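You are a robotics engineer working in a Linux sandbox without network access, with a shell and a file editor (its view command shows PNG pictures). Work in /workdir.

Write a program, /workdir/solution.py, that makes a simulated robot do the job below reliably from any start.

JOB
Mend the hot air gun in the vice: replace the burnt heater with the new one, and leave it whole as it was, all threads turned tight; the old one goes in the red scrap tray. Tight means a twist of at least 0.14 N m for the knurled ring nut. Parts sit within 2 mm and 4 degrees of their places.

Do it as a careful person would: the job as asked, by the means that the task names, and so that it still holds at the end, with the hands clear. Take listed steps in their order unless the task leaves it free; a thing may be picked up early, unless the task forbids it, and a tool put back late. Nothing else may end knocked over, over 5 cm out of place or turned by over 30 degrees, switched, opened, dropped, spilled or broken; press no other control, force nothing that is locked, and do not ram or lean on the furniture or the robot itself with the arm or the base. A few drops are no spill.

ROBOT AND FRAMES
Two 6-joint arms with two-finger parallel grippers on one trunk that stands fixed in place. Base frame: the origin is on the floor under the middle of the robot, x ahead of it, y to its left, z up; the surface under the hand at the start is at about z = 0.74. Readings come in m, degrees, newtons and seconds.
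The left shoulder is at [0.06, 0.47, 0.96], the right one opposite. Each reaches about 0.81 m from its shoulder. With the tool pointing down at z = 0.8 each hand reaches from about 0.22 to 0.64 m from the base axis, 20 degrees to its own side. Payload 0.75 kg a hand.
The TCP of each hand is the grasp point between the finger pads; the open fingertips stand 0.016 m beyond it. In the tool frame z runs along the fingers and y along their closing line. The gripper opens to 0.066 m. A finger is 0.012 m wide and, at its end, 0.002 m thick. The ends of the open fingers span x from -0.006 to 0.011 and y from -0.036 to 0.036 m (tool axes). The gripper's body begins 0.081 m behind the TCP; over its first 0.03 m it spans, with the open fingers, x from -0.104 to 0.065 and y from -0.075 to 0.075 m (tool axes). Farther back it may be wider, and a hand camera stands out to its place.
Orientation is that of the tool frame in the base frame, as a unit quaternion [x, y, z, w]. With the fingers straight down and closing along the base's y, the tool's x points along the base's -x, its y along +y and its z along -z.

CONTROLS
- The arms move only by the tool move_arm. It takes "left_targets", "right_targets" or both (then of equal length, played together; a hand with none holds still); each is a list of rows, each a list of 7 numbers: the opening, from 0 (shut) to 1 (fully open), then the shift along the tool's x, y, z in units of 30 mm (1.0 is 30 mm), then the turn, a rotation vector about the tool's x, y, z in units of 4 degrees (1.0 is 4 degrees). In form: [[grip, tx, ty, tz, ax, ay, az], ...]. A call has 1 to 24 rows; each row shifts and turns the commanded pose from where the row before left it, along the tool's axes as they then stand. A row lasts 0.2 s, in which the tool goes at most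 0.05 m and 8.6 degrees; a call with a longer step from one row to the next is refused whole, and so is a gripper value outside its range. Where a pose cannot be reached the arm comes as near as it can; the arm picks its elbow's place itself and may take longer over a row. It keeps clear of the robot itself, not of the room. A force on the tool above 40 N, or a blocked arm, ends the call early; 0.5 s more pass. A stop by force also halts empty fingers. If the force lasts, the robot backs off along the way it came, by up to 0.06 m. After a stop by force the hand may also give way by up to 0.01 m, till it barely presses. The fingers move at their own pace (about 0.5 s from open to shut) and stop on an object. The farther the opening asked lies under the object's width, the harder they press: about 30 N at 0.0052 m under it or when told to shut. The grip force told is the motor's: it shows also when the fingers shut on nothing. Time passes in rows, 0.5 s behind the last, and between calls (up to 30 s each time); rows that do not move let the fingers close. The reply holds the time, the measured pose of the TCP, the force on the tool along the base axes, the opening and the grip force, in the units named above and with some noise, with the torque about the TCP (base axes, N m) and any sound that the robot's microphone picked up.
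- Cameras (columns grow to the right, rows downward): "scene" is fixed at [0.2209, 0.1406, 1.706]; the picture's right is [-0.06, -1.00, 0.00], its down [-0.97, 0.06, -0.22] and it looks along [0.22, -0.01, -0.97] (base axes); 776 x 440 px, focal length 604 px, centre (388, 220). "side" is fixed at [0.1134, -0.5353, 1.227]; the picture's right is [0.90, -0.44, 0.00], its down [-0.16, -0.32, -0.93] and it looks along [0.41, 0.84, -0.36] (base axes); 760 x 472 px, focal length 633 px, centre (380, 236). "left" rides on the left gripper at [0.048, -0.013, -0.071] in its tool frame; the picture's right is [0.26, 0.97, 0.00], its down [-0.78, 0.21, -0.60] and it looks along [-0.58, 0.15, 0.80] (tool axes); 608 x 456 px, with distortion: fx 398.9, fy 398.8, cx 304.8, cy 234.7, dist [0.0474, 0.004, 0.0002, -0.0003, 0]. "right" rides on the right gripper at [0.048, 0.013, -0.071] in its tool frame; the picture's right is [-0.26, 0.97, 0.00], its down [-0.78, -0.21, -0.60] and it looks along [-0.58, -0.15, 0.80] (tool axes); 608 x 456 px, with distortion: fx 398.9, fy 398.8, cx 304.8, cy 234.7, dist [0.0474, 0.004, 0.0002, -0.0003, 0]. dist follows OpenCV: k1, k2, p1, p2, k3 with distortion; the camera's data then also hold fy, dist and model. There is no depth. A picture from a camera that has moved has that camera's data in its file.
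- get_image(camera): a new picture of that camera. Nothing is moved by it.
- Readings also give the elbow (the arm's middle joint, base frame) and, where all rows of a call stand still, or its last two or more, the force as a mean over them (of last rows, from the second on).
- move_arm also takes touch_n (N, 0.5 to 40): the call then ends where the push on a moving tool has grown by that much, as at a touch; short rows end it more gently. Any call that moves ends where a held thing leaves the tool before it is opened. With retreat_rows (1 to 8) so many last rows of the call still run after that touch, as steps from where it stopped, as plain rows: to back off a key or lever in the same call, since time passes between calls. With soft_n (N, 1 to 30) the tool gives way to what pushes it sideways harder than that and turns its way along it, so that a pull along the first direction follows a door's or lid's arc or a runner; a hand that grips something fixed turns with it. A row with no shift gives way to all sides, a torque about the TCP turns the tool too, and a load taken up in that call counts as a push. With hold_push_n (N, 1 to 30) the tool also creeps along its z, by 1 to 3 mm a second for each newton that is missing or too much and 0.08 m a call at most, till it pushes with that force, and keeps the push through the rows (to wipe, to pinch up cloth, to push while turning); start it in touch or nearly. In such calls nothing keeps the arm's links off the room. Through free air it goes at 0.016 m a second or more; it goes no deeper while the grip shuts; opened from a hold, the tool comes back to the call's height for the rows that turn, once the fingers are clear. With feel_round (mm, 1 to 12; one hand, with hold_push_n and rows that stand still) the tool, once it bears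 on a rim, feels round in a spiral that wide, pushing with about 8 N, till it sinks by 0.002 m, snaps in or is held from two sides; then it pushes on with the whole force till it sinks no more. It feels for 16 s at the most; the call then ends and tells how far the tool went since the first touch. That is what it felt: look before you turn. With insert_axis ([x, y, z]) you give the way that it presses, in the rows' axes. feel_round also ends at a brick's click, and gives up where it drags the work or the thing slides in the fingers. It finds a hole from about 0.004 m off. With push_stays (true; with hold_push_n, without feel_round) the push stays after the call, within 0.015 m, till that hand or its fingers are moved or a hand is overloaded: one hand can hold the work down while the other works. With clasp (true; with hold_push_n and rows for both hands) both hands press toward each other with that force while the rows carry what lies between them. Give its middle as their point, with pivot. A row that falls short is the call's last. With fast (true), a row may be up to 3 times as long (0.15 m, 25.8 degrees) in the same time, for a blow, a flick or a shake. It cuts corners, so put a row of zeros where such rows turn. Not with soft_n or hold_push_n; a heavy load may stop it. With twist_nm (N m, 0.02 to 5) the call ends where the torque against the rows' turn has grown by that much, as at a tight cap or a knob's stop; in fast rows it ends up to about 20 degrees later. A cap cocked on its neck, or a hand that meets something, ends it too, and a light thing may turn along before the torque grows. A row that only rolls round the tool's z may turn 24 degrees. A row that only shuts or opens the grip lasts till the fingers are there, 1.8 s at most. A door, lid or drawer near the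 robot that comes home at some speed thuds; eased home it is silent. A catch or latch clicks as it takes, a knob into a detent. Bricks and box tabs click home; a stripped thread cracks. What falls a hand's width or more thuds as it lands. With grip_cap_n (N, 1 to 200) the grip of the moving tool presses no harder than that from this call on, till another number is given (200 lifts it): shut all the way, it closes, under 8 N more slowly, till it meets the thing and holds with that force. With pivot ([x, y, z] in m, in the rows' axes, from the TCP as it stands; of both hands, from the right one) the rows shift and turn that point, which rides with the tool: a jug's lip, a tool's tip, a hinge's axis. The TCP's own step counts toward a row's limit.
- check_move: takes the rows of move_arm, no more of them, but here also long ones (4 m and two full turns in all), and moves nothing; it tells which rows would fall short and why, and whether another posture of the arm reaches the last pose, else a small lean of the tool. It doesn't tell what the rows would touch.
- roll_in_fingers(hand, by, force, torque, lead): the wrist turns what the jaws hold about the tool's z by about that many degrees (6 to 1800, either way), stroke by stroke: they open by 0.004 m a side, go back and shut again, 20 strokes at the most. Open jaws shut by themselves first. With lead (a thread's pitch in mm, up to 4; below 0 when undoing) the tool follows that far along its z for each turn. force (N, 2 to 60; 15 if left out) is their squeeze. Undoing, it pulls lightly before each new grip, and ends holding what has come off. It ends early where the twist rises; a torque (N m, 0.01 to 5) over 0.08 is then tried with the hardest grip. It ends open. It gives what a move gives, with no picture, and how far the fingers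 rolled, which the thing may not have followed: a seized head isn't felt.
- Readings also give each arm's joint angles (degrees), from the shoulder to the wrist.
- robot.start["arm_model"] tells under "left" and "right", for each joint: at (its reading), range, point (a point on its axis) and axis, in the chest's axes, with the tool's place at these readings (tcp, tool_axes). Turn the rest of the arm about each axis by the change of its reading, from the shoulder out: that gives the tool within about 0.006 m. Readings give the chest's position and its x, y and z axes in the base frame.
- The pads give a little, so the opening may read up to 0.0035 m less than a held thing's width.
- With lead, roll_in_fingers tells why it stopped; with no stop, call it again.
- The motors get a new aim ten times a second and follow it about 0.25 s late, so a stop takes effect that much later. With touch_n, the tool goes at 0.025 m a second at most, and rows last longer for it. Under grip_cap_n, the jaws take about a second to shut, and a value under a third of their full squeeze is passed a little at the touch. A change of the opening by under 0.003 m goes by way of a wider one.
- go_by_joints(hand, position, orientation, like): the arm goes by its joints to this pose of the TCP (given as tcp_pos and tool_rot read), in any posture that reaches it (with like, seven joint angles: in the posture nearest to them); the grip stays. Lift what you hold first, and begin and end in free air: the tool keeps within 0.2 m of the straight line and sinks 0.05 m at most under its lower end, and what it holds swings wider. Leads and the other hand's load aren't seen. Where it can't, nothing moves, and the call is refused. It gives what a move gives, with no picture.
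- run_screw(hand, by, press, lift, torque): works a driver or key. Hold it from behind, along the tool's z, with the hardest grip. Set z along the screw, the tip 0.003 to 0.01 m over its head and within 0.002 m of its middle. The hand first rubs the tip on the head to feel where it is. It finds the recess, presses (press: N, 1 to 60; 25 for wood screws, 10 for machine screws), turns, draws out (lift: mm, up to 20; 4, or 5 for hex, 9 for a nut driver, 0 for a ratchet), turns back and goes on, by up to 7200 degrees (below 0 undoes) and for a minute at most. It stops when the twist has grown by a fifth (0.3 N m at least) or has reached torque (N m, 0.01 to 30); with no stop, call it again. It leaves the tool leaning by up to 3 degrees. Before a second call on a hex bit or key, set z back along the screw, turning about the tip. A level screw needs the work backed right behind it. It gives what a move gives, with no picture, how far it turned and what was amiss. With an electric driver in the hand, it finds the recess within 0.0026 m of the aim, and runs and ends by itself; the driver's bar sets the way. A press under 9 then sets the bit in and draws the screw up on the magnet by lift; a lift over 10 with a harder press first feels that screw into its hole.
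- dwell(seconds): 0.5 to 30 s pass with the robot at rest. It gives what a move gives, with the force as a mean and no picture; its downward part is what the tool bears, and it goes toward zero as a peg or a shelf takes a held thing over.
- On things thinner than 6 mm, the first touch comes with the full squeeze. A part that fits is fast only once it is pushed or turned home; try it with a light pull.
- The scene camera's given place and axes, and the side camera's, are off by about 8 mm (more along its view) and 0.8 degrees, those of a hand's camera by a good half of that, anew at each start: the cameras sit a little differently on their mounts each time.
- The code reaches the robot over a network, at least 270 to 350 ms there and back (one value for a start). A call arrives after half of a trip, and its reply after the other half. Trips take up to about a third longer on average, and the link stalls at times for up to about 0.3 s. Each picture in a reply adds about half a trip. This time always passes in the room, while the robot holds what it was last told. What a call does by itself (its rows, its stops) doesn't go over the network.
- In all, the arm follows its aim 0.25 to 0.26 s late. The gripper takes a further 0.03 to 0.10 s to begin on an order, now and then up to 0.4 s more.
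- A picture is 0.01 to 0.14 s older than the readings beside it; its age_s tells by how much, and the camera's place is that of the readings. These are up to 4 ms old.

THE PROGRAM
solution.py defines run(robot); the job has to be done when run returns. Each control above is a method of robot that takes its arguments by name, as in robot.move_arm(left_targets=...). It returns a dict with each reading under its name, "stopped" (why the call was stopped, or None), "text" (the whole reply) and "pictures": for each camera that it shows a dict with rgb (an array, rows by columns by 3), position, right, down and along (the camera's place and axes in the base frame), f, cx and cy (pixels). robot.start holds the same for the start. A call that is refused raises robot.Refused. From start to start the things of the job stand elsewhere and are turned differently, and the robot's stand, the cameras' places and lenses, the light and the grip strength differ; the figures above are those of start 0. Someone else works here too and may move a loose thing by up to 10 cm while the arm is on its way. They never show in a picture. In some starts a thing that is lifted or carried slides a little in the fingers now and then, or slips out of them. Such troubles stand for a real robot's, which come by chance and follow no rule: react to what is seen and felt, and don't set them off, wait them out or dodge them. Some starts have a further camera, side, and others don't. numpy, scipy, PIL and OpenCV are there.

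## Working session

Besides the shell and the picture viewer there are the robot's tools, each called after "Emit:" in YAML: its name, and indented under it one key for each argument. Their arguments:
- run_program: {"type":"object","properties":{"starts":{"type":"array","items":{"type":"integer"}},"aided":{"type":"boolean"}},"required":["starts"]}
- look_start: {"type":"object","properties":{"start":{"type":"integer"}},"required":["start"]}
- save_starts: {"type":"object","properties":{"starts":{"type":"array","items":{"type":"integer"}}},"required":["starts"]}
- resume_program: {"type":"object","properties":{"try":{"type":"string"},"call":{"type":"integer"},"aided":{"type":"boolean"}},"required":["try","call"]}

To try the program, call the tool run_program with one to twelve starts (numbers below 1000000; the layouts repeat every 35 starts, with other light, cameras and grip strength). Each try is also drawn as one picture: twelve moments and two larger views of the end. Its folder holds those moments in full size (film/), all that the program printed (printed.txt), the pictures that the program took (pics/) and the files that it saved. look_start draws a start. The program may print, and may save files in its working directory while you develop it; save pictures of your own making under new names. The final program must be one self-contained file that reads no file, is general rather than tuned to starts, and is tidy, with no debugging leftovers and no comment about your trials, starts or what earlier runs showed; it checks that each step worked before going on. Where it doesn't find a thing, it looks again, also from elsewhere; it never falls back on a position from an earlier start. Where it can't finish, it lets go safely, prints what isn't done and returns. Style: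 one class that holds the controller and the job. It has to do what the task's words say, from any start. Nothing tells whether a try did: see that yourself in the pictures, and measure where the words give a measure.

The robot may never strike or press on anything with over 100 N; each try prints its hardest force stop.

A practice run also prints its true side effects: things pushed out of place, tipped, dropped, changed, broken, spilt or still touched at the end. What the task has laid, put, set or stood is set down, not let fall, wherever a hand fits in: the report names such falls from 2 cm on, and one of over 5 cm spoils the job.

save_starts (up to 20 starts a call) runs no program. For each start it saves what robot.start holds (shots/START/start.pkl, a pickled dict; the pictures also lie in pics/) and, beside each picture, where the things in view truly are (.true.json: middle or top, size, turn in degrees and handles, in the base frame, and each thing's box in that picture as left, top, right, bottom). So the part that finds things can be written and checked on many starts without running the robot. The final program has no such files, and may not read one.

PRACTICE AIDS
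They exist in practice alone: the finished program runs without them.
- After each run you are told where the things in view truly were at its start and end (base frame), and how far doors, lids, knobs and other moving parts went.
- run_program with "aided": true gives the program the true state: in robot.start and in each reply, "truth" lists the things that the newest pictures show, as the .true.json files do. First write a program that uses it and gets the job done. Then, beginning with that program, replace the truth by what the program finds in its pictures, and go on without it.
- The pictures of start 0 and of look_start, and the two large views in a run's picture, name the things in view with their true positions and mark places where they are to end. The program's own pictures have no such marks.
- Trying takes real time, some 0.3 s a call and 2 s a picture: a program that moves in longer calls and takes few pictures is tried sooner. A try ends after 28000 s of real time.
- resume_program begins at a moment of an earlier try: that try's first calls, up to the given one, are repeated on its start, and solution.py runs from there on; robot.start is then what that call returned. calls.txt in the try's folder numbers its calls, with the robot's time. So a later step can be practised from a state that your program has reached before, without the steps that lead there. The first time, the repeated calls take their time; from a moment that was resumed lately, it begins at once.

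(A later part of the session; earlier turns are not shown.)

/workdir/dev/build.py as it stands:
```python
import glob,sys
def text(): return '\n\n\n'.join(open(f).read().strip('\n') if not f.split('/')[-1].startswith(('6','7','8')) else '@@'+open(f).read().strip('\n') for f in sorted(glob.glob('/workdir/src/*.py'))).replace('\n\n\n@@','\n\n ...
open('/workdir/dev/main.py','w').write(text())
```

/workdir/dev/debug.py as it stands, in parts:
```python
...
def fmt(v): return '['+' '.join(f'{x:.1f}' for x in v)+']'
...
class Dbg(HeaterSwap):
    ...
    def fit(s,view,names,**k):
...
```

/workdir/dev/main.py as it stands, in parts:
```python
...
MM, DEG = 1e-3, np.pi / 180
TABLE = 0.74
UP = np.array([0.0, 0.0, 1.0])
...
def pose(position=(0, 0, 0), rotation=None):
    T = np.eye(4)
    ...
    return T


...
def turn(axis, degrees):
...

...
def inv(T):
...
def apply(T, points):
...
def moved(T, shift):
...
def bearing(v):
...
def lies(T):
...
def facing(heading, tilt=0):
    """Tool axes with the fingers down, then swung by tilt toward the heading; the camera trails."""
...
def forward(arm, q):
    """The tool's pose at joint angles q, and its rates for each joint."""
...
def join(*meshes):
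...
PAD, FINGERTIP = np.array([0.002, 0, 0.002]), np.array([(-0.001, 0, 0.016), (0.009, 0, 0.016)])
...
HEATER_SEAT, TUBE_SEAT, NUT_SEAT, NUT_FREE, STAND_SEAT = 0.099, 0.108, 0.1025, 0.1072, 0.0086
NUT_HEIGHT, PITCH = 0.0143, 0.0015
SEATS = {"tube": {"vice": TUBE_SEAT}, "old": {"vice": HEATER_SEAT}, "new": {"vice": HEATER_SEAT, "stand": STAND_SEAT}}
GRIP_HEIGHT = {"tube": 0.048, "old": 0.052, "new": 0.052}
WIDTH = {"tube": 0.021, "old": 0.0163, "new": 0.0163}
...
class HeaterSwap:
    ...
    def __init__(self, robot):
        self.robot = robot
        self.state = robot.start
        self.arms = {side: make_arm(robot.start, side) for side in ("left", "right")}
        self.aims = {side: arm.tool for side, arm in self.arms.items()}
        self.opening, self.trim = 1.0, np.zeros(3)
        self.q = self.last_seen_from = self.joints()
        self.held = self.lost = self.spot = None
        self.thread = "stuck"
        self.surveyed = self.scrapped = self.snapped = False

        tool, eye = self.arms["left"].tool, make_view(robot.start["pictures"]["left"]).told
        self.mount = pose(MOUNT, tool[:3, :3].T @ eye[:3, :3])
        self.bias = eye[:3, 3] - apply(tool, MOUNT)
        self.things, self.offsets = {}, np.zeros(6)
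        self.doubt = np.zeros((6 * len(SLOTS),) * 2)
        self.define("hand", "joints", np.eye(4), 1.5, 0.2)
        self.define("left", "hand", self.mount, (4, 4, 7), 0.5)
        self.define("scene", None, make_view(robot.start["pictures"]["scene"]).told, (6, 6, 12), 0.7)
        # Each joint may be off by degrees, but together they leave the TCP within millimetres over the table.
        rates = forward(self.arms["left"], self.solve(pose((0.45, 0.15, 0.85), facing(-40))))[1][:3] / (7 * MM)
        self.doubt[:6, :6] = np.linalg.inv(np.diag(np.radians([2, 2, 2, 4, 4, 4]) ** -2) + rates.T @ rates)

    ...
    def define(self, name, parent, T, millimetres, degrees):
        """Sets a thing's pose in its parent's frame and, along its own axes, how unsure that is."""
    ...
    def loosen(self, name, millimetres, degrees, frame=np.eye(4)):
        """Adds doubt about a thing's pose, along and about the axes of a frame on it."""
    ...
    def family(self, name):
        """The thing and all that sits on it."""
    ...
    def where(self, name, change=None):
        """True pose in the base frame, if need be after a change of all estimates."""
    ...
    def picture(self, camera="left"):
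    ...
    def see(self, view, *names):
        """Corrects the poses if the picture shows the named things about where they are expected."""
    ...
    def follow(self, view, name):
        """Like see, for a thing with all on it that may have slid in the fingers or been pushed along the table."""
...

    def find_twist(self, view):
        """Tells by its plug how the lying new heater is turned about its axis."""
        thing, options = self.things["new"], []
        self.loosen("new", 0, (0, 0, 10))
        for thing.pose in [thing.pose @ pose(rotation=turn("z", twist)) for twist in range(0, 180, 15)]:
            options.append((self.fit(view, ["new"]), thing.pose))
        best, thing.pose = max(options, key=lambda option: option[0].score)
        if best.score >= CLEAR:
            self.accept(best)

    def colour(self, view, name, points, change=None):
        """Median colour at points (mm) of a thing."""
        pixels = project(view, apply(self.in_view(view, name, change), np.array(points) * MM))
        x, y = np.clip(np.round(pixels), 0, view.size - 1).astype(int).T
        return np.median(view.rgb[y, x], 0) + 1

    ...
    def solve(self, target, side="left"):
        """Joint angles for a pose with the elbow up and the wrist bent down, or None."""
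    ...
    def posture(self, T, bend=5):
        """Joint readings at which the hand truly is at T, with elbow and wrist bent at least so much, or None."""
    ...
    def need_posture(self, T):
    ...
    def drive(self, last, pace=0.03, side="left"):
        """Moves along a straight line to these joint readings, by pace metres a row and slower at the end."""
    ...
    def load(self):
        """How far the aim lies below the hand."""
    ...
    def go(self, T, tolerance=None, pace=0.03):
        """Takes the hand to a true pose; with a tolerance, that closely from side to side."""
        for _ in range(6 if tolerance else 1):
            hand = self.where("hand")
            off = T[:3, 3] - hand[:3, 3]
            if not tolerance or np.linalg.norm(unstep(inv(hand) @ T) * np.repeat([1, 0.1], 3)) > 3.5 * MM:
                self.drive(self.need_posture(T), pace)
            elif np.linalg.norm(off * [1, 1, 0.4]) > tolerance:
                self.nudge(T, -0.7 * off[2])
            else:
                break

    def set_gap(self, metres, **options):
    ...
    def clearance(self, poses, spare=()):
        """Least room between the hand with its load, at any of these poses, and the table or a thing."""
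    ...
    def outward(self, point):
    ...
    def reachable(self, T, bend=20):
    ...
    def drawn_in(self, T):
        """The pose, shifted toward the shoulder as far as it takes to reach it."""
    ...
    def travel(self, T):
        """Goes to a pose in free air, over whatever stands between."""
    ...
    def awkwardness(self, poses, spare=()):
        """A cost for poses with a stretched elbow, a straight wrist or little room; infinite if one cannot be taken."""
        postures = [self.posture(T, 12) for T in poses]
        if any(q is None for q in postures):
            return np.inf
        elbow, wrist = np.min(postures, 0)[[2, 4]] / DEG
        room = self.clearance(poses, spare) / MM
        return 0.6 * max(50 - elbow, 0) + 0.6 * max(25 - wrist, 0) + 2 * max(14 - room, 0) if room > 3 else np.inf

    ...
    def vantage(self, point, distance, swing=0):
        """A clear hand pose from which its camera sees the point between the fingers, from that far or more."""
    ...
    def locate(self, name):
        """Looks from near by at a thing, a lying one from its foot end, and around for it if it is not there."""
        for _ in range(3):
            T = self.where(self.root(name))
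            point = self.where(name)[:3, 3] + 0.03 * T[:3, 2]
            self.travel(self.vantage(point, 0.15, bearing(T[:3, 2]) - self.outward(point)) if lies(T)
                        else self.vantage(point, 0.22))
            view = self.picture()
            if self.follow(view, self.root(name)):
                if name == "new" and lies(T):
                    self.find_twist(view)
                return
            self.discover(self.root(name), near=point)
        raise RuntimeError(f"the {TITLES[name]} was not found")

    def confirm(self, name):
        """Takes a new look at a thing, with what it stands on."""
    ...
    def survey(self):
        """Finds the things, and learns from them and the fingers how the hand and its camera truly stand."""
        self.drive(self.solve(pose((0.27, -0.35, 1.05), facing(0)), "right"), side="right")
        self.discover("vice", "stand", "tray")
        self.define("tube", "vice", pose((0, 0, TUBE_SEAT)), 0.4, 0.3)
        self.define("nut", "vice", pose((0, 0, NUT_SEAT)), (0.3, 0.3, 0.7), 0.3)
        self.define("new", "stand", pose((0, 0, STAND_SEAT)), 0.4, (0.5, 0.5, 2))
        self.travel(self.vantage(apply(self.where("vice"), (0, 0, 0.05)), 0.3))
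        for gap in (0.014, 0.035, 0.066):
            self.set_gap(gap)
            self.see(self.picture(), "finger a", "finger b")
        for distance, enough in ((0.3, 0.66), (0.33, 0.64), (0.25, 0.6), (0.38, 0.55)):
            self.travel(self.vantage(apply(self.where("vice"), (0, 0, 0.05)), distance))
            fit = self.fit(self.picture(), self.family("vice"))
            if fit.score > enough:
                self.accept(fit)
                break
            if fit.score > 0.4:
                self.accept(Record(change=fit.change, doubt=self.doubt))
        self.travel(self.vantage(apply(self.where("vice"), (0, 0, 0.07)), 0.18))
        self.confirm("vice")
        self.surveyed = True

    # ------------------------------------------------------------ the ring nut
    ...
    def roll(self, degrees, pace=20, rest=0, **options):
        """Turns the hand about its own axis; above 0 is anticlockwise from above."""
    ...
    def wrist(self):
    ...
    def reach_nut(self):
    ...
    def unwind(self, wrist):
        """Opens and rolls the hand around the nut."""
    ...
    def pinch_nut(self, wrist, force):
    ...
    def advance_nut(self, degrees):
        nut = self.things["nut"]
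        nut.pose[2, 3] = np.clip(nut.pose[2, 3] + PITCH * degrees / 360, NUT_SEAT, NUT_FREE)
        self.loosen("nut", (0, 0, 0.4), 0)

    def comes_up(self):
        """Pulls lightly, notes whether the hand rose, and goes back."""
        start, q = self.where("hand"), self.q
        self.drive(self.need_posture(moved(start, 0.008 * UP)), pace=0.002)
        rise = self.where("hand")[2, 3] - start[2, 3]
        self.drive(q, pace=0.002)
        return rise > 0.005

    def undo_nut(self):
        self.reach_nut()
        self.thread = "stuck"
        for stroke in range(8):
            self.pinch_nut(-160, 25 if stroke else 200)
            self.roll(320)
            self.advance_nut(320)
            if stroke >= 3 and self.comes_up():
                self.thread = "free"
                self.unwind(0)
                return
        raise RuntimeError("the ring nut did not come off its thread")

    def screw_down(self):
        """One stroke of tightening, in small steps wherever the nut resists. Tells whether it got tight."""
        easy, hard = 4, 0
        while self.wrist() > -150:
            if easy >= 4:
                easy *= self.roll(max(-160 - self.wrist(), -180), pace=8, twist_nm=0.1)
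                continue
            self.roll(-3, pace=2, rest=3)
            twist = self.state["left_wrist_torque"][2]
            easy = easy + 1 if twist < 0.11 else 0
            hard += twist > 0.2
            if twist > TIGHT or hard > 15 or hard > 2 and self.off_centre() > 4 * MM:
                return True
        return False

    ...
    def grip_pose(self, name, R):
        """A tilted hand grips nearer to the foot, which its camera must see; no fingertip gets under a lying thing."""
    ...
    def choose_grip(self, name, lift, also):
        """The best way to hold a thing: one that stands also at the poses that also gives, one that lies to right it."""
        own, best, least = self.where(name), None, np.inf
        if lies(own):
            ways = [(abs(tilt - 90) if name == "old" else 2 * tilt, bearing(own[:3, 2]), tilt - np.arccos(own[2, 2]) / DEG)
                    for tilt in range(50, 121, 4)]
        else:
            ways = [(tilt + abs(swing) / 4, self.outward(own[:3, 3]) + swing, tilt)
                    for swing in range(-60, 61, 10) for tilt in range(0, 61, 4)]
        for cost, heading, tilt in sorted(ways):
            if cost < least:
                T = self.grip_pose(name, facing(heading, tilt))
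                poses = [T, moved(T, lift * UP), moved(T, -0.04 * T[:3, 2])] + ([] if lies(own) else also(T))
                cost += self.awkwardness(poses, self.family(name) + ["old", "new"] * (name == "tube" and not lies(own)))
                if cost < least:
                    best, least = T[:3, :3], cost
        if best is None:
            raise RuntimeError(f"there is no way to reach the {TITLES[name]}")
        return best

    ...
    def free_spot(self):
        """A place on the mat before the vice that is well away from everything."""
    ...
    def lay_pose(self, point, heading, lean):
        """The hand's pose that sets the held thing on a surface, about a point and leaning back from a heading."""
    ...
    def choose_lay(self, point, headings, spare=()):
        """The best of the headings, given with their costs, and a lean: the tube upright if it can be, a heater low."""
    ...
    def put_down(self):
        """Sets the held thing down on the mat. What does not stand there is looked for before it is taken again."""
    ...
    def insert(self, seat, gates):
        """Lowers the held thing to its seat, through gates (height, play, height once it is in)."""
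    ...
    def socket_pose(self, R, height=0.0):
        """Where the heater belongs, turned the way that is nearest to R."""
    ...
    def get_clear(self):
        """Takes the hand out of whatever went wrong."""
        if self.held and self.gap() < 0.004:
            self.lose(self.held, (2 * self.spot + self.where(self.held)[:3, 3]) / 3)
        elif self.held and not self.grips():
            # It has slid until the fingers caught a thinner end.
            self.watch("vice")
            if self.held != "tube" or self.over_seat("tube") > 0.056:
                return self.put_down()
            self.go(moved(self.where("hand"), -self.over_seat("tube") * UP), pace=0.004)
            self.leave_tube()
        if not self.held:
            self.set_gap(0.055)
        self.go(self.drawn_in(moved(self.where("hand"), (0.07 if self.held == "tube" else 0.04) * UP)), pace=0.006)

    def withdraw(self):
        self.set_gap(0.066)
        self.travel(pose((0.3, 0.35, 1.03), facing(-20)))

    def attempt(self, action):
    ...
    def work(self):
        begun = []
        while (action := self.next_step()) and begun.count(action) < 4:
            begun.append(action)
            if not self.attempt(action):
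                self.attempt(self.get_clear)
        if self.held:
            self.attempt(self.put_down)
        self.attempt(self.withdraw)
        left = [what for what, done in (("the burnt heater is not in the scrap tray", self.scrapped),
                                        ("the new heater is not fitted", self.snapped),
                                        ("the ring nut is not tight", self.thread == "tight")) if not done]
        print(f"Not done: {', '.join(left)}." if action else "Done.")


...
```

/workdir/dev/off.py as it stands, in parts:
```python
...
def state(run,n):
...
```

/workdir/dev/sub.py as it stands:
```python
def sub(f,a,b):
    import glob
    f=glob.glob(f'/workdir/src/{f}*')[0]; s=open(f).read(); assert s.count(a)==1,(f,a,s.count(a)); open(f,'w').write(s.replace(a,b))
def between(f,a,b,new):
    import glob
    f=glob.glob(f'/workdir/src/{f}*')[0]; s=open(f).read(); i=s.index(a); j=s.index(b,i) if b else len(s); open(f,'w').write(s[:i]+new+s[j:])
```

```bash
cd /workdir; python3 - <<'E'
import sys,pickle; sys.path.insert(0,'dev')
from off import *
M,D,arm=pickle.load(open('runs/026_start34/moves.pkl','rb'))
for n,f,aims,r in M:
    if 38<=n<=52 or 66<=n<=71 or 83<=n<=90:
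        A=aims['left']; R=Rotation.from_quat(r['left_tool_rot']).as_matrix()
        print(n,r['clock'],fmt(A[:3,3]*1000),fmt(np.array(r['left_tcp_pos'])*1000),f"h{bearing(A[:3,1])-90:.0f}/{bearing(R[:,1])-90:.0f}",r['left_joint angles'],r['left_wrist_force'],r['left_wrist_torque'],r['left_finger_gap'])
E
sed -n '49,52p' runs/026_start34/calls.txt | cut -c1-400; ls runs/026_start34 runs/026_start34/film
```

```text
38 84.8 [454.8 104.7 870.1] [455.4 105.2 871.3] h-241/-242 [42.0, 42.4, 0.0, 61.2, 1.9, 76.4, 159.6] [-2.9, 2.2, 3.0] [0.04, 0.23, -0.01] 0.0344
39 86.0 [454.8 104.7 870.1] [456.1 105.1 871.3] h-241/-241 [42.0, 42.4, 0.0, 61.2, 1.8, 76.2, 160.3] [0.3, -0.1, 2.2] [0.13, 0.23, 0.01] 0.0545
40 90.3 [454.8 104.7 870.1] [456.0 105.8 870.1] h-201/-201 [42.0, 42.5, 0.0, 61.1, 1.6, 76.4, -159.1] [-1.5, 2.1, 1.4] [0.15, 0.17, 0.02] 0.0545
42 92.7 [454.8 104.7 870.1] [456.1 105.7 869.9] h-201/-201 [42.0, 42.6, 0.0, 61.1, 1.7, 76.4, -159.8] [-2.2, 1.3, 2.3] [-0.06, -0.06, -0.02] 0.0342
43 96.9 [454.8 104.7 870.1] [454.8 105.0 870.4] h-241/-242 [42.1, 42.5, 0.0, 61.1, 1.9, 76.5, 159.5] [-4.8, 4.2, 1.4] [-0.01, 0.01, -0.01] 0.0341
44 99.8 [454.8 105.0 878.4] [455.6 105.2 875.2] h-242/-242 [42.1, 42.4, 0.0, 60.5, 1.8, 77.3, 159.5] [4.8, -3.2, 1.5] [0.12, 0.18, -0.03] 0.0341
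45 102.2 [454.8 105.0 870.4] [455.4 105.2 870.7] h-242/-242 [42.0, 42.4, 0.0, 61.2, 1.9, 76.3, 159.4] [1.6, -1.6, 3.8] [0.08, -0.09, -0.01] 0.0341
46 103.9 [454.8 105.0 870.4] [455.3 105.3 870.6] h-242/-242 [42.0, 42.4, 0.0, 61.3, 1.9, 76.3, 159.4] [5.0, -4.1, 0.8] [0.11, 0.14, -0.03] 0.0541
47 108.1 [454.8 105.0 870.4] [456.0 105.9 870.3] h-201/-201 [42.0, 42.5, 0.0, 61.2, 1.7, 76.3, -159.6] [0.3, -0.4, 1.4] [0.13, 0.07, 0.01] 0.0541
49 110.3 [454.8 105.0 870.4] [456.2 106.0 870.2] h-201/-202 [42.0, 42.5, 0.0, 61.2, 1.7, 76.3, -160.2] [-3.8, 3.2, 1.2] [0.02, -0.13, -0.02] 0.0351
50 112.8 [454.8 105.0 870.4] [449.1 125.4 869.6] h-241/-71 [41.2, 42.0, 0.0, 62.3, 0.7, 80.3, -30.0] [-5.2, 1.8, 3.1] [0.13, 0.25, -0.07] 0.0121
51 114.1 [449.1 125.4 869.6] [454.0 125.8 869.6] h-71/-71 [40.9, 42.0, 0.0, 62.3, 0.6, 79.3, -30.5] [0.8, -0.5, -0.1] [0.02, 0.07, 0.06] 0.055
52 117.3 [453.9 125.8 909.6] [458.6 127.3 913.4] h-71/-72 [40.5, 39.5, 0.0, 58.3, 0.3, 84.6, -31.2] [5.0, -3.9, 2.3] [0.08, 0.2, -0.02] 0.055
66 145.8 [454.0 105.2 871.5] [457.5 107.0 871.4] h-201/-201 [41.7, 42.1, 0.0, 61.8, 2.0, 75.6, -159.6] [-1.4, 1.2, 0.3] [0.0, -0.06, -0.01] 0.054
67 148.6 [453.7 105.1 871.5] [457.5 106.7 871.2] h-201/-201 [41.7, 42.1, 0.0, 61.7, 2.0, 75.6, -159.6] [-0.8, 0.3, -0.9] [0.03, -0.08, 0.0] 0.054
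68 149.8 [453.7 105.1 871.5] [456.9 106.1 871.5] h-201/-201 [41.8, 42.1, 0.0, 61.7, 2.1, 75.6, -159.5] [-0.7, 1.1, 0.4] [-0.1, 0.17, -0.03] 0.0344
69 152.3 [453.7 105.1 871.5] [463.1 128.6 873.1] h-241/-92 [40.2, 41.9, 0.0, 61.8, 0.2, 78.6, -51.5] [-3.3, 3.9, 7.6] [-0.64, -0.54, -0.17] 0.0052
70 153.8 [463.1 128.6 873.1] [464.7 127.7 872.9] h-92/-91 [40.2, 41.9, 0.0, 61.8, 0.2, 78.1, -51.2] [-1.2, 1.0, 0.1] [0.21, 0.18, -0.02] 0.0548
71 157.0 [464.6 127.7 912.9] [465.6 126.3 912.8] h-92/-91 [40.1, 39.5, 0.0, 58.3, 0.3, 82.9, -51.2] [5.1, -3.8, 2.1] [0.14, 0.21, 0.03] 0.0548
83 180.9 [454.8 106.5 871.3] [455.7 106.2 872.4] h-201/-201 [41.8, 42.1, 0.0, 61.5, 2.2, 76.3, -160.0] [-10.9, 9.7, -0.4] [-0.19, -0.26, -0.04] 0.0339
84 185.2 [454.8 106.5 871.3] [455.6 105.8 872.3] h-241/-242 [41.8, 42.0, 0.0, 61.7, 2.3, 76.0, 159.1] [4.4, -3.7, 5.3] [0.22, 0.21, -0.03] 0.0339
85 186.7 [454.8 106.5 871.3] [455.9 106.1 872.1] h-241/-241 [41.8, 42.0, 0.0, 61.7, 2.2, 75.9, 159.9] [3.8, -2.0, 1.5] [0.06, 0.18, -0.05] 0.0539
86 190.7 [454.8 106.5 871.3] [455.8 105.9 871.9] h-201/-200 [41.8, 42.0, 0.0, 61.7, 2.2, 75.9, -159.2] [-2.4, 2.1, 0.8] [0.04, 0.0, 0.0] 0.0539
88 193.1 [454.8 106.5 871.3] [455.8 105.8 871.9] h-201/-201 [41.8, 42.1, 0.0, 61.7, 2.2, 75.9, -159.8] [-8.7, 6.2, 0.0] [-0.09, -0.26, 0.01] 0.0348
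89 197.3 [454.8 106.5 871.3] [455.2 105.9 871.8] h-241/-242 [41.8, 42.1, 0.0, 61.6, 2.3, 76.0, 159.5] [0.0, -0.4, 2.6] [0.1, 0.1, -0.04] 0.0348
90 198.6 [454.8 106.5 871.3] [455.6 106.2 871.8] h-241/-241 [41.8, 42.1, 0.0, 61.6, 2.1, 76.0, 159.9] [-3.9, 4.4, -0.3] [-0.2, -0.11, 0.03] 0.0538
49 110.3 s move_arm
50 112.8 s move_arm
51 114.1 s move_arm
52 117.3 s move_arm
runs/026_start34:
calls.txt
ck_0.pkl
ck_103.pkl
ck_122.pkl
ck_139.pkl
ck_14.pkl
ck_181.pkl
ck_244.pkl
ck_286.pkl
ck_52.pkl
ck_71.pkl
film
film.png
log.txt
moves.pkl
pics
printed.txt
solution.py
v

runs/026_start34/film:
00_0s.png
01_25s.png
02_64s.png
03_90s.png
04_114s.png
05_146s.png
06_210s.png
07_263s.png
08_326s.png
09_406s.png
10_562s.png
11_655s.png
```

```bash
cd /workdir; python3 - <<'E'
import sys,pickle,glob,re; sys.path.insert(0,'dev')
from off import *
for d in sorted(glob.glob('runs/02[2-6]_*')):
    try: M,D,arm=pickle.load(open(d+'/moves.pkl','rb'))
    except Exception: continue
    o=[]
    for n,q,last,got,held,pace in D:
        if pace==0.002:
            z=[forward(arm,x)[0][2,3]*1000 for x in (q,last,got)]
            if z[1]>z[0]+6: o.append(f"{n}:{z[2]-z[0]:.1f}")
    print(d[5:],o,end=' | ')
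E
```

```text
022_start1 ['45:8.3'] | 022_start14 ['45:7.0'] | 022_start17 ['44:9.2'] | 022_start2 ['45:7.3'] | 022_start3 ['44:9.9'] | 022_start5 ['45:7.8'] | 022_start6 ['43:7.1'] | 022_start7 ['47:8.9'] | 024_start10 ['41:8.8'] | 024_start11 ['42:9.2'] | 024_start12 ['45:8.3'] | 024_start13 ['41:10.9'] | 024_start15 ['43:8.0'] | 024_start16 ['44:9.4'] | 024_start18 ['44:8.2'] | 024_start19 ['43:7.9'] | 024_start20 ['43:8.8'] | 024_start9 ['45:9.3'] | 025_start21 ['44:8.3'] | 025_start22 ['41:7.5'] | 025_start23 ['44:9.0'] | 025_start25 ['45:9.6'] | 025_start26 ['46:9.5'] | 025_start27 ['43:8.2'] | 025_start28 [] | 025_start29 ['42:8.3'] | 025_start30 ['42:8.7'] | 025_start31 ['44:8.5'] | 025_start32 ['44:10.0'] | 025_start33 ['41:8.7'] | 026_start17 ['45:8.2'] | 026_start23 ['45:6.9'] | 026_start26 ['45:10.0'] | 026_start28 ['45:9.7'] | 026_start34 ['44:4.8', '100:6.8'] | 026_start5 ['45:9.3'] | 
```

```bash
cd /workdir; python3 - <<'E'
import sys,pickle,glob,re,traceback; sys.path.insert(0,'dev')
from off import *
J,v=state('026_start26',60)
J.define("old", "vice", pose((0, 0, HEATER_SEAT)), 0.5, (1, 1, 3))
spot=J.free_spot(); print(spot, J.outward(spot))
for sw in range(-120,121,40):
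    h=J.outward(spot)+sw
    ps=[J.lay_pose(spot+z*UP,h,0) for z in (0,.05)]
    print(sw,[J.posture(p,12) is not None for p in ps],J.clearance(ps),J.awkwardness(ps))
h,l=J.choose_lay(spot, {J.outward(spot) + swing: 0 for swing in range(-120, 121, 20)}); print(h,l)
T=J.lay_pose(spot + 0.03 * UP, h,l); print(T, J.reachable(T,5))
here=J.where('hand'); print(here, J.reachable(here,5),np.degrees(J.q))
J,v=state('026_start17',114)
J.follow(v,'stand')
own=J.where('new')
def at_socket(T):
    start = J.where("new")
    return [J.socket_pose(start[:3, :3], height) @ inv(start) @ T for height in (0, 0.035)]
for swing in range(-60,61,20):
  for tilt in (20,30,40,50,60):
    T=J.grip_pose('new',facing(J.outward(own[:3,3])+swing,tilt))
    poses=[T, moved(T, .03 * UP), moved(T, -0.04 * T[:3, 2])] +at_socket(T)
    print(swing,tilt,''.join(str(int(J.posture(p,12) is not None)) for p in poses),[round(J.clearance([p],['new'])*1000) for p in poses],end=' | ')
  print()
E
```

```text
[0.6 0.2 0.7] -26.202175616531136
-120 [False, False] 0.0042947208191694095 inf
-80 [False, False] 0.008607222679180482 inf
-40 [False, False] 0.03133113168902909 inf
0 [False, False] 0.0032365444491130706 inf
40 [False, False] 0.030903904765023433 inf
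80 [False, False] 0.016319186568307338 inf
120 [False, False] 0.027592562094978464 inf
-146.20217561653112 0
[[ 0.8  0.6 -0.1  0.6]
 [ 0.6 -0.8 -0.   0.2]
 [-0.1  0.  -1.   0.8]
 [ 0.   0.   0.   1. ]] False
[[-0.8  0.6  0.   0.5]
 [ 0.6  0.8 -0.   0.2]
 [-0.1  0.  -1.   1. ]
 [ 0.   0.   0.   1. ]] True [34.4 37.5 50.7  3.  87.5 -2.3]
-60 20 00011 [23, 53, 61, 17, 52] | -60 30 00011 [21, 51, 56, 14, 49] | -60 40 00011 [17, 47, 50, 11, 46] | -60 50 00011 [14, 44, 42, 8, 43] | -60 60 00011 [14, 41, 37, 8, 43] | 
-40 20 00011 [24, 53, 61, 17, 52] | -40 30 00011 [21, 51, 51, 14, 49] | -40 40 00011 [18, 45, 27, 11, 46] | -40 50 00011 [3, 21, 3, 8, 43] | -40 60 00011 [-1, 1, -1, 8, 43] | 
-20 20 00011 [24, 53, 61, 17, 52] | -20 30 00011 [21, 51, 56, 14, 49] | -20 40 00111 [18, 48, 40, 11, 46] | -20 50 00111 [7, 30, 7, 8, 43] | -20 60 01111 [-19, -1, -19, 8, 43] | 
0 20 00011 [23, 53, 61, 17, 52] | 0 30 00011 [21, 51, 55, 14, 49] | 0 40 00111 [17, 47, 38, 11, 46] | 0 50 01111 [6, 29, 6, 8, 43] | 0 60 00011 [-19, -2, -19, 8, 43] | 
20 20 00011 [24, 53, 61, 17, 52] | 20 30 00011 [21, 51, 50, 14, 49] | 20 40 00111 [17, 45, 29, 11, 46] | 20 50 00100 [11, 24, 11, 8, 43] | 20 60 01100 [-4, 11, -4, 8, 43] | 
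40 20 00011 [23, 53, 62, 17, 52] | 40 30 00011 [21, 51, 56, 14, 49] | 40 40 00011 [17, 47, 50, 11, 46] | 40 50 00011 [14, 39, 37, 8, 43] | 40 60 00011 [5, 22, 21, 8, 43] | 
60 20 00011 [23, 53, 62, 17, 52] | 60 30 00011 [21, 51, 57, 14, 49] | 60 40 00011 [18, 47, 51, 11, 46] | 60 50 00011 [14, 44, 43, 8, 43] | 60 60 00011 [10, 31, 35, 8, 43] | 
```

```bash
cd /workdir; dev/lg.sh 022_start17 85 125 'go|====|grip' 120 | head -20; python3 tab.py | head -40; grep -n "def grip_pose" -A22 src_v4/82_carry.py; grep -n "def search" -A25 src_v4/61_see.py
```

```text
85 go [442.3 29.5 887.6] h-47 t0 err [-1.4 -0.7 1.3] 0.2 2s F [-8.0 9.5 -0.7]
88 go [544.6 -36.5 834.2] h-57 t52 err [-3.8 -2.0 -3.8] 0.6 7s F [-6.6 6.2 1.4]
90 go [566.0 -69.1 803.3] h-57 t52 err [-2.3 -1.3 -3.4] 0.7 4s F [-5.5 3.2 1.9]
97 go [566.3 -69.3 803.1] h-57 t52 err [-1.7 -0.5 -2.4] 0.9 18s F [0.7 -0.8 0.1]
98 grip 0.0159 33.0
99 go [566.0 -69.1 830.8] h-57 t52 err [-1.2 0.0 -1.4] 0.6 3s F [-13.5 12.5 2.8]
101 go [565.2 -68.9 923.6] h-58 t52 err [-2.2 -1.2 1.3] 0.6 4s F [-3.7 3.8 0.4]
102 go [462.5 100.8 923.6] h-70 t53 err [-0.0 0.9 2.1] 0.3 4s F [-1.5 1.9 1.1]
104 go [462.4 100.8 908.6] h-70 t53 err [-2.3 0.8 -2.7] 0.4 4s F [-3.8 2.3 0.8]
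 0 steel  [0.455, 0.105, 0.891] -90 | new he [0.421, -0.043, 0.782] -74 | heater [0.421, -0.043, 0.753] -74 | red sc [0.465, 0.275, 0.754] -87 |  [0.3828, 0.326, 1.0833] [0.2841, -0.0573, 1.0529] ['side'] [0.2209 0.1406 1.706 ]
 1 steel  [0.505, 0.155, 0.891] -90 | new he [0.46, -0.002, 0.782] -75 | heater [0.46, -0.002, 0.753] -75 | red sc [0.515, 0.325, 0.754] -87 |  [0.3688, 0.2797, 1.0543] [0.3471, -0.07, 1.0276] ['side'] [0.2317 0.0389 1.7422]
 2 steel  [0.405, 0.155, 0.891] -90 | new he [0.412, 0.004, 0.782] -90 | heater [0.412, 0.004, 0.753] -90 | red sc [0.415, 0.325, 0.754] -87 |  [0.3574, 0.4036, 1.0749] [0.2896, -0.0067, 1.0275] ['side'] [0.1199 0.2668 1.7004]
 3 steel  [0.455, 0.105, 0.891] -90 | new he [0.446, -0.063, 0.782] -89 | heater [0.446, -0.063, 0.753] -89 | red sc [0.465, 0.275, 0.754] -87 |  [0.2988, 0.191, 1.101] [0.2795, -0.0764, 1.0879] ['side'] [ 0.2062 -0.0581  1.6595]
 4 steel  [0.405, 0.155, 0.891] -90 | new he [0.382, 0.01, 0.782] -124 | heater [0.382, 0.01, 0.753] -124 | red sc [0.415, 0.325, 0.754] -87 |  [0.3551, 0.2952, 1.0869] [0.2895, 0.0173, 1.0272] ['side'] [0.0477 0.1111 1.6955]
 5 steel  [0.505, 0.155, 0.891] -90 | new he [0.47, 0.02, 0.782] -115 | heater [0.47, 0.02, 0.753] -115 | red sc [0.515, 0.325, 0.754] -87 |  [0.3296, 0.3246, 1.0748] [0.29, 0.0004, 1.0271] ['side'] [0.2188 0.2297 1.7023]
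 6 steel  [0.405, 0.155, 0.891] -90 | new he [0.382, -0.013, 0.782] -71 | heater [0.382, -0.013, 0.753] -71 | red sc [0.415, 0.325, 0.754] -87 |  [0.2871, 0.3043, 1.1608] [0.2894, -0.0031, 1.0273] ['side'] [0.5649 0.1037 1.6954]
 7 steel  [0.455, 0.105, 0.891] -90 | new he [0.415, -0.047, 0.782] -103 | heater [0.415, -0.047, 0.753] -103 | red sc [0.465, 0.275, 0.754] -87 |  [0.3471, 0.2969, 1.094] [0.3531, -0.0252, 1.0279] ['side'] [0.1772 0.0716 1.7382]
 8 steel  [0.455, 0.105, 0.891] -90 | new he [0.354, -0.021, 0.782] -90 | heater [0.354, -0.021, 0.753] -90 | red sc [0.465, 0.275, 0.754] -87 |  [0.324, 0.2645, 1.1148] [0.2893, -0.0198, 1.0594] ['side'] [0.2036 0.221  1.7462]
 9 steel  [0.455, 0.105, 0.891] -90 | new he [0.406, -0.074, 0.782] -87 | heater [0.406, -0.074, 0.753] -87 | red sc [0.465, 0.275, 0.754] -87 |  [0.3007, 0.1872, 1.0788] [0.2833, -0.0634, 1.0832] ['side'] [ 0.1627 -0.131   1.7199]
10 steel  [0.405, 0.105, 0.891] -90 | new he [0.325, -0.03, 0.782] -124 | heater [0.325, -0.03, 0.753] -124 | red sc [0.415, 0.275, 0.754] -87 |  [0.2927, 0.1997, 1.1399] [0.3524, -0.0297, 1.0267] ['side'] [ 0.2126 -0.0419  1.6928]
11 steel  [0.455, 0.105, 0.891] -90 | new he [0.498, -0.026, 0.782] -91 | heater [0.498, -0.026, 0.753] -91 | red sc [0.465, 0.275, 0.754] -87 |  [0.3728, 0.3087, 1.0745] [0.3445, -0.0837, 1.0287] ['side'] [ 0.2154 -0.0757  1.6786]
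12 steel  [0.405, 0.105, 0.891] -90 | new he [0.312, -0.032, 0.782] -124 | heater [0.312, -0.032, 0.753] -124 | red sc [0.415, 0.275, 0.754] -87 |  [0.3892, 0.3279, 1.0762] [0.3502, -0.0535, 1.0281] ['side'] [0.2067 0.0744 1.7809]
13 steel  [0.455, 0.105, 0.891] -90 | new he [0.448, -0.049, 0.782] -85 | heater [0.448, -0.049, 0.753] -85 | red sc [0.465, 0.275, 0.754] -87 |  [0.2836, 0.2131, 1.1186] [0.2882, -0.0349, 1.0784] ['side'] [0.1908 0.0668 1.7388]
14 steel  [0.505, 0.105, 0.891] -90 | new he [0.477, -0.049, 0.782] -89 | heater [0.477, -0.049, 0.753] -89 | red scrap tray none | [0.279, 0.2195, 1.1594] [0.3414, -0.0928, 1.0278] ['side'] [0.1584 0.0857 1.6596]
15 steel  [0.455, 0.105, 0.891] -90 | new he [0.438, -0.047, 0.782] -58 | heater [0.438, -0.047, 0.753] -58 | red sc [0.465, 0.275, 0.754] -87 |  [0.3866, 0.3428, 1.061] [0.2841, -0.0596, 1.0737] ['side'] [0.364  0.2077 1.7035]
16 steel  [0.455, 0.105, 0.891] -90 | new he [0.357, -0.054, 0.782] -122 | heater [0.357, -0.054, 0.753] -122 | red sc [0.465, 0.275, 0.754] -87 |  [0.3271, 0.261, 1.0911] [0.3533, -0.0259, 1.0264] ['side'] [0.517  0.1548 1.7905]
17 steel  [0.455, 0.105, 0.891] -90 | new he [0.56, -0.063, 0.782] -77 | heater [0.56, -0.063, 0.753] -77 | red sc [0.465, 0.275, 0.754] -87 |  [0.2779, 0.2203, 1.1351] [0.3514, -0.0458, 1.027] ['side'] [0.3484 0.3123 2.0751]
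18 steel  [0.405, 0.155, 0.891] -90 | new he [0.357, 0.038, 0.782] -79 | heater [0.357, 0.038, 0.753] -79 | red sc [0.415, 0.325, 0.754] -87 |  [0.31, 0.282, 1.1513] [0.2895, -0.0081, 1.0275] ['side'] [0.092  0.1648 1.6733]
19 steel  [0.405, 0.105, 0.891] -90 | new he [0.33, 0.001, 0.782] -122 | heater [0.33, 0.001, 0.753] -122 | red sc [0.415, 0.275, 0.754] -87 |  [0.3492, 0.3134, 1.1321] [0.3536, -0.0159, 1.0268] ['side'] [0.2368 0.1479 1.734 ]
20 steel  [0.455, 0.105, 0.891] -90 | new he [0.395, -0.067, 0.782] -79 | heater [0.395, -0.067, 0.753] -79 | red sc [0.465, 0.275, 0.754] -87 |  [0.3223, 0.2669, 1.1204] [0.3422, -0.0889, 1.0284] ['side'] [0.1283 0.1139 1.6773]
21 steel  [0.455, 0.155, 0.891] -90 | new he [0.375, 0.029, 0.782] -91 | heater [0.375, 0.029, 0.753] -91 | red sc [0.465, 0.325, 0.754] -87 |  [0.3647, 0.3192, 1.0838] [0.2899, 0.0105, 1.027] ['side'] [0.1302 0.244  1.7061]
22 steel  [0.405, 0.205, 0.891] -90 | new he [0.375, 0.037, 0.782] -103 | heater [0.375, 0.037, 0.753] -103 | red sc [0.415, 0.375, 0.754] -87 |  [0.2779, 0.3981, 1.1289] [0.2896, -0.0029, 1.0274] ['side'] [0.098  0.2435 1.6828]
23 steel  [0.505, 0.155, 0.891] -90 | new he [0.45, 0.011, 0.782] -69 | heater [0.45, 0.011, 0.753] -69 | red sc [0.515, 0.325, 0.754] -87 |  [0.3311, 0.2561, 1.1156] [0.2897, -0.0055, 1.0267] ['side'] [ 0.3851 -0.1241  1.6949]
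24 steel  [0.505, 0.105, 0.891] -90 | new he [0.405, 0.032, 0.782] -112 | heater [0.405, 0.032, 0.753] -112 | red sc [0.515, 0.275, 0.754] -87 |  [0.2919, 0.2011, 1.118] [0.2857, -0.0482, 1.07] ['side'] [ 0.2672 -0.0082  1.7444]
25 steel  [0.455, 0.105, 0.891] -90 | new he [0.432, -0.039, 0.782] -100 | heater [0.432, -0.039, 0.753] -100 | red sc [0.465, 0.275, 0.754] -87 |  [0.3575, 0.218, 1.0533] [0.3442, -0.0837, 1.0279] ['side'] [0.2737 0.0559 1.7185]
26 steel  [0.505, 0.155, 0.891] -90 | new he [0.439, 0.015, 0.782] -123 | heater [0.439, 0.015, 0.753] -123 | red sc [0.515, 0.325, 0.754] -87 |  [0.2893, 0.2052, 1.1176] [0.2895, -0.0058, 1.0274] ['side'] [0.0237 0.0855 2.0359]
27 steel  [0.455, 0.105, 0.891] -90 | new he [0.44, -0.081, 0.782] -89 | heater [0.44, -0.081, 0.753] -89 | red sc [0.465, 0.275, 0.754] -87 |  [0.2861, 0.2094, 1.1293] [0.28, -0.0757, 1.0671] ['side'] [0.2348 0.2412 1.6785]
28 steel  [0.455, 0.105, 0.891] -90 | new he [0.365, -0.065, 0.782] -81 | heater [0.365, -0.065, 0.753] -81 | red sc [0.465, 0.275, 0.754] -87 |  [0.3041, 0.1819, 1.0897] [0.3431, -0.087, 1.0281] ['side'] [ 0.1968 -0.1334  1.7304]
29 steel  [0.405, 0.105, 0.891] -90 | new he [0.348, -0.009, 0.782] -116 | heater [0.348, -0.009, 0.753] -116 | red sc [0.415, 0.275, 0.754] -87 |  [0.3077, 0.2837, 1.1484] [0.3514, -0.0422, 1.0265] ['side'] [-0.0486  0.0821  2.0085]
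30 steel  [0.455, 0.105, 0.891] -90 | new he [0.46, 0.001, 0.782] -98 | heater [0.46, 0.001, 0.753] -98 | red sc [0.465, 0.275, 0.754] -87 |  [0.3093, 0.2817, 1.1592] [0.3447, -0.0782, 1.0282] ['side'] [0.2201 0.0307 1.7102]
31 steel  [0.455, 0.105, 0.891] -90 | new he [0.476, -0.017, 0.782] -85 | heater [0.476, -0.017, 0.753] -85 | red sc [0.465, 0.275, 0.754] -87 |  [0.2803, 0.2174, 1.1371] [0.2867, -0.0469, 1.0795] ['side'] [0.121  0.0579 2.0327]
32 steel  [0.405, 0.105, 0.891] -90 | new he [0.393, -0.015, 0.782] -69 | heater [0.393, -0.015, 0.753] -69 | red sc [0.415, 0.275, 0.754] -87 |  [0.3022, 0.2904, 1.1433] [0.2895, -0.0211, 1.06] ['side'] [0.1945 0.1682 1.6982]
33 steel  [0.405, 0.105, 0.891] -90 | new he [0.353, -0.026, 0.782] -112 | heater [0.353, -0.026, 0.753] -112 | red sc [0.415, 0.275, 0.754] -87 |  [0.2915, 0.2017, 1.1133] [0.3449, -0.0798, 1.0281] ['side'] [0.1    0.0727 1.7319]
34 steel  [0.455, 0.105, 0.891] -90 | new he [0.372, -0.031, 0.782] -86 | heater [0.372, -0.031, 0.753] -86 | red sc [0.465, 0.275, 0.754] -87 |  [0.344, 0.2874, 1.0811] [0.3513, -0.0479, 1.0276] ['side'] [0.2262 0.0388 1.712 ]
3:    def grip_pose(self, name, R):
4-        """A tilted hand grips lower, so that its camera still sees the thing's foot."""
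5-        point = apply(self.where(name), (0, 0, GRIP_HEIGHT[name] - 0.033 * (1 + R[2, 2])))
6-        return pose(point - R @ PAD, R)
7-
8-    def choose_grip(self, name, lift, also):
9-        """The best way to hold an upright thing, there and at the poses that also gives for it."""
10-        out, best, least = self.outward(self.where(name)[:3, 3]), None, np.inf
11-        for cost, swing, tilt in sorted((tilt + abs(swing) / 4, swing, tilt)
12-                                        for swing in range(-60, 61, 10) for tilt in range(0, 61, 4)):
13-            if cost < least:
14-                T = self.grip_pose(name, facing(out + swing, tilt))
15-                poses = [T, moved(T, lift * UP), moved(T, -0.04 * T[:3, 2])] + also(T)
16-                cost += self.awkwardness(poses, self.family(name) + ["old", "new"] * (name == "tube"))
17-                if cost < least:
18-                    best, least = T[:3, :3], cost
19-        if best is None:
20-            raise RuntimeError(f"there is no way to reach the {TITLES[name]}")
21-        return best
22-
23-    def grasp(self, name, lift=0.0, also=lambda T: []):
24-        self.set_gap(0.05)
25-        R = self.choose_grip(name, lift, also)
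62:    def search(self, view, name, area=WORK_AREA):
63-        """Looks all over the table for a thing that stands on it, and sets its pose if it shows."""
64-        former, doubt, best = self.things.get(name), self.doubt.copy(), None
65-        inside, around, suits = COLOURS[name]
66-        stances = [pose(rotation=turn("z", yaw)) for yaw in range(0, 1 if name == "tube" else 360, 10)]
67-        for T in self.candidates(view, name, stances, area):
68-            self.define(name, None, T, (30, 30, 0.3), (0.1, 0.1, 6))
69-            fit = self.fit(view, self.family(name), farthest=4)
70-            if fit.score > (best.score if best else 0.5) and suits(*(self.colour(view, name, points, fit.change)
71-                                                                     for points in (inside, around))):
72-                best, best.thing = fit, self.things[name]
73-        self.doubt = doubt
74-        self.things.pop(name, None)
75-        if best or former:
76-            self.things[name] = best.thing if best else former
77-        if best:
78-            self.accept(best)
79-        return best is not None
```

```bash
cd /workdir; python3 - <<'E'
import sys,pickle,glob,re,traceback; sys.path.insert(0,'dev')
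from off import *
J,v=state('026_start17',114)
J.follow(v,'stand')
own=J.where('new'); print(own[:3,3]*1000, np.degrees(J.arms['left'].limits).T, J.offsets/DEG)
for swing in (-10,0,10):
  for tilt in (44,48,52,56,60):
   for up in (0,.01):
    T=moved(J.grip_pose('new',facing(J.outward(own[:3,3])+swing,tilt)),up*UP)
    q=J.solve(T @ inv(J.things["hand"].pose))
    print(swing,tilt,up,None if q is None else fmt(np.degrees(q-J.offsets)),round(J.clearance([T],['new'])*1000),end=' | ')
   print()
for run,n in (('026_start26',0),('026_start5',0),('026_start23',0),('026_start28',0),('026_start17',0),('026_start34',0)):
    ns=sorted(int(f.split('/')[-1][:-4]) for f in glob.glob(f'runs/{run}/v/*.pkl'))
    J,v=state(run,[k for k in ns if k<16][-1])
    a=J.fit(v,J.family('vice')); y=bearing(J.where('vice')[:3,0])
    J.things['vice'].pose=J.things['vice'].pose@pose(rotation=turn('z',180))
    b=J.fit(v,J.family('vice')); print(run,round(y),a.score,b.score)
E
head -12 runs/026_start26/log.txt | cut -c1-200
```

```text
[566.5 -68.4 748.6] [[-175. -104.    2. -175. -105. -175.]
 [ 175.   70.  178.  175.  126.  175.]] [-0.1  0.   0.   1.8 -3.3 -3.1]
-10 44 0 [44.5 76.4 20.3 11.4 44.1 -16.0] 16 | -10 44 0.01 [44.5 75.1 20.9 11.2 44.7 -15.8] 26 | 
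-10 48 0 [44.3 71.2 33.0 17.2 33.1 -22.2] 15 | -10 48 0.01 [44.3 70.0 33.5 16.8 33.8 -21.7] 23 | 
-10 52 0 [44.1 69.0 40.0 26.0 25.3 -31.0] 1 | -10 52 0.01 [44.1 67.8 40.5 25.2 25.9 -30.1] 9 | 
-10 56 0 [43.9 67.8 44.9 40.6 19.3 -45.7] -12 | -10 56 0.01 [43.9 66.5 45.5 39.1 19.8 -44.1] -4 | 
-10 60 0 [43.8 67.2 48.6 65.5 15.6 -70.5] -19 | -10 60 0.01 [43.8 65.9 49.3 62.8 15.9 -67.7] -17 | 
0 44 0 [46.8 73.8 25.4 -1.6 40.0 2.8] 16 | 0 44 0.01 [46.8 72.7 25.8 -1.6 40.7 2.8] 26 | 
0 48 0 [46.8 69.8 35.8 -1.6 29.6 2.7] 12 | 0 48 0.01 [46.8 68.7 36.3 -1.6 30.3 2.7] 20 | 
0 52 0 [46.8 67.9 42.3 -1.4 21.0 2.6] -1 | 0 52 0.01 [46.8 66.7 42.8 -1.4 21.8 2.6] 6 | 
0 56 0 [46.8 66.8 47.1 -1.1 13.4 2.2] -15 | 0 56 0.01 [46.8 65.5 47.7 -1.1 14.1 2.3] -6 | 
0 60 0 [46.8 66.2 50.7 0.8 6.3 0.3] -19 | 0 60 0.01 [46.8 64.9 51.3 0.3 7.0 0.8] -19 | 
10 44 0 [49.1 76.0 21.1 -14.8 43.6 21.8] 16 | 10 44 0.01 [49.1 74.7 21.7 -14.7 44.2 21.6] 25 | 
10 48 0 [49.3 71.0 33.4 -20.6 32.8 27.8] 6 | 10 48 0.01 [49.3 69.8 33.8 -20.2 33.5 27.4] 13 | 
10 52 0 [49.5 68.9 40.2 -29.2 25.0 36.6] -8 | 10 52 0.01 [49.5 67.7 40.8 -28.4 25.6 35.7] 0 | 
10 56 0 [49.7 67.7 45.2 -44.0 19.0 51.3] -19 | 10 56 0.01 [49.7 66.4 45.8 -42.4 19.5 49.7] -12 | 
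10 60 0 [49.8 67.1 48.9 -69.4 15.3 76.7] -19 | 10 60 0.01 [49.8 65.8 49.5 -66.6 15.5 73.8] -19 | 
026_start26 -180 0.7166403355566546 0.7482292745187888
026_start5 0 0.7684612423004421 0.7368701860010843
026_start23 1 0.7666804500657195 0.7308112597034079
026_start28 0 0.7700154603291863 0.7362258339323406
026_start17 0 0.7617235663711932 0.7246635395864925
026_start34 0 0.7635868288345393 0.7265281660308704
0 ===== survey t 0.0
2   go [300.0 470.0 1000.0] h0 t0 err [-0.7 -0.8 -2.2] 0.7 4s F [-1.4 0.2 -1.9]
3 search vice True [509.8 151.1 740.0] 
3 search stand True [447.1 10.5 740.0] 
3 search tray True [518.4 320.4 740.0] tray[3.4 -4.6 -0.0]y4 t0.0/0
4   go [407.9 173.6 976.2] h-35 t0 err [1.9 0.3 -2.2] 0.6 8s F [-5.0 5.2 -2.7]
6 see OK 0.72 n108 s1 finger a:0.66 finger b:0.76 M[1.1 -1.0 3.2 -0.0 0.0 0.3]  
8 see OK 0.78 n145 s1 finger a:0.76 finger b:0.80 M[1.2 -0.4 1.4 0.1 -0.2 0.3]  
10 see OK 0.79 n164 s0 finger a:0.81 finger b:0.78 M[1.4 -0.4 1.4 0.1 -0.3 0.3]  
11   go [407.9 173.6 976.2] h-35 t0 err [1.4 -0.5 0.9] 0.3 3s F [2.1 -1.8 1.0]
13   go [441.8 168.0 927.6] h-35 t0 err [-1.3 -0.8 -0.9] 0.2 4s F [-1.9 2.0 -0.7]
14 fol OK 0.72  n671 s0 vice:0.72 tube:0.75 nut:0.65 D[0.8 0.4 -0.4 -3.0 0.9 1.7] tube[-1.0 1.6 0.2] t0.1/0 nut[-1.2 1.6 -0.6] t0.0/0 
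```

```bash
cd /workdir; python3 - <<'E'
import sys; sys.path.insert(0,'dev')
from sub import *
sub('80',"""        self.travel(self.vantage(apply(self.where("vice"), (0, 0, 0.07)), 0.18))
        self.confirm("vice")
        self.surveyed = True""","""        self.travel(self.vantage(apply(self.where("vice"), (0, 0, 0.07)), 0.18))
        self.confirm("vice")
        self.find_twist(self.picture(), "vice", (0, 180))
        self.surveyed = True""")
between('61',"    def find_twist","    def colour",'''    def find_twist(self, view, name, twists):
        """Tells by which of these angles a nearly symmetric thing is turned about its axis."""
        thing, options = self.things[name], []
        for thing.pose in [thing.pose @ pose(rotation=turn("z", twist)) for twist in twists]:
            options.append((self.fit(view, [name]).score, thing.pose))
        thing.pose = max(options, key=lambda option: option[0])[1]
        self.see(view, name)

''')
sub('80',"""                    self.find_twist(view)""","""                    self.loosen(name, 0, (0, 0, 10))
                    self.find_twist(view, name, range(0, 180, 15))""")
# grip
between('82',"    def grip_pose","    def choose_grip",'''    def grip_pose(self, name, R):
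        """A tilted hand grips nearer to the foot, which its camera must see; no fingertip gets under a lying thing."""
        own = self.where(name)
        point = apply(own, (0, 0, GRIP_HEIGHT[name] - min(0.033 * (1 + own[:3, 2] @ R[:, 2]), 0.013)))
        T = pose(point - R @ PAD, R)
        if lies(own):
            return moved(T, max(point[2] - apply(T, FINGERTIP)[:, 2].min() - WIDTH[name] / 2 + MM, 0) * UP)
        return T if self.reachable(T, 12) else moved(T, 0.005 * UP)

''')
sub('82',"for swing in range(-60, 61, 10) for tilt in range(0, 61, 4)]","for swing in range(-60, 61, 10) for tilt in (*range(0, 44, 4), *range(44, 61, 2))]")
sub('71',"postures = [self.posture(T, 12) for T in poses]","postures = [self.posture(T, 10) for T in poses]")
between('81',"    def comes_up","    def screw_down",'''    def comes_up(self):
        """Pulls lightly, notes whether the hand rose, and goes back."""
        start, q = self.where("hand"), self.q
        self.drive(self.need_posture(moved(start, 0.009 * UP)), pace=0.002)
        rise = self.where("hand")[2, 3] - start[2, 3]
        self.drive(q, pace=0.002)
        return rise > 0.004

    def undo_nut(self):
        """Long strokes for the length of the thread, then short and gentle ones until the nut can be lifted."""
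        self.reach_nut()
        self.thread = "stuck"
        for _ in range(10):
            self.pinch_nut(-160, 25 if self.undone else 200)
            if self.undone < THREAD:
                self.roll(320)
            else:
                self.roll(120, pace=6, twist_nm=0.2)
            self.advance_nut(self.wrist() + 160)
            if self.undone >= THREAD and self.comes_up():
                self.thread = "free"
                self.unwind(0)
                return
        raise RuntimeError("the ring nut did not come off its thread")

''')
sub('81',"""        self.loosen("nut", (0, 0, 0.4), 0)
""","""        self.loosen("nut", (0, 0, 0.4), 0)
        self.undone = max(min(self.undone, THREAD) + degrees, 0)
""")
sub('50',"""NUT_HEIGHT, PITCH = 0.0143, 0.0015
""","""NUT_HEIGHT, PITCH = 0.0143, 0.0015
THREAD = 360 * (NUT_FREE - NUT_SEAT) / PITCH
""")
sub('50',"""self.thread = "stuck"
""","""self.thread, self.undone = "stuck", 0
""")
sub('84',"""        self.go(self.drawn_in(moved(self.where("hand"), (0.07 if self.held == "tube" else 0.04) * UP)), pace=0.006)

    def withdraw(self):
        self.set_gap(0.066)
""","""        hand = self.where("hand")
        if hand[2, 3] < TABLE + 0.235:
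            self.go(self.drawn_in(moved(hand, (0.07 if self.held == "tube" else 0.04) * UP)), pace=0.006)

    def withdraw(self):
        if self.held:
            self.put_down()
        self.set_gap(0.066)
""")
sub('84',"""        if self.held:
            self.attempt(self.put_down)
        self.attempt(self.withdraw)
""","""        for action_at_end in (self.withdraw, self.get_clear, self.withdraw):
            if self.attempt(action_at_end) and action_at_end == self.withdraw:
                break
""")
E
python3 dev/build.py; python3 - <<'E'
import sys,pickle,glob,re,traceback,time; sys.path.insert(0,'/workdir/dev')
from off import *
J,v=state('026_start17',114)
J.follow(v,'stand')
def at_socket(T):
    start = J.where("new")
    return [J.socket_pose(start[:3, :3], height) @ inv(start) @ T for height in (0, 0.035)]
P=J.things['stand'].pose
for d in [(0,0),(.003,-.003),(-.003,.003),(.006,-.006),(.01,-.01),(.005,.005),(-.005,-.005)]:
    J.things['stand'].pose=moved(P,(*d,0)); t=time.time()
    try: R=J.choose_grip('new',.03,at_socket); print(d,round(bearing(R[:,1])-90),round(np.degrees(np.arccos(-R[2,2]))),f'{time.time()-t:.1f}s')
    except RuntimeError as e: print(d,e)
J,v=state('026_start26',14); J.find_twist(v,'vice',(0,180)); print(J.where('vice'))
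E
```

```text
(0, 0) -47 50 4.9s
(0.003, -0.003) there is no way to reach the new heater
(-0.003, 0.003) -57 48 3.9s
(0.006, -0.006) there is no way to reach the new heater
(0.01, -0.01) there is no way to reach the new heater
(0.005, 0.005) -46 50 5.0s
(-0.005, -0.005) -47 50 5.0s
[[ 1.  -0.  -0.   0.5]
 [ 0.   1.   0.   0.2]
 [ 0.  -0.   1.   0.7]
 [ 0.   0.   0.   1. ]]
```

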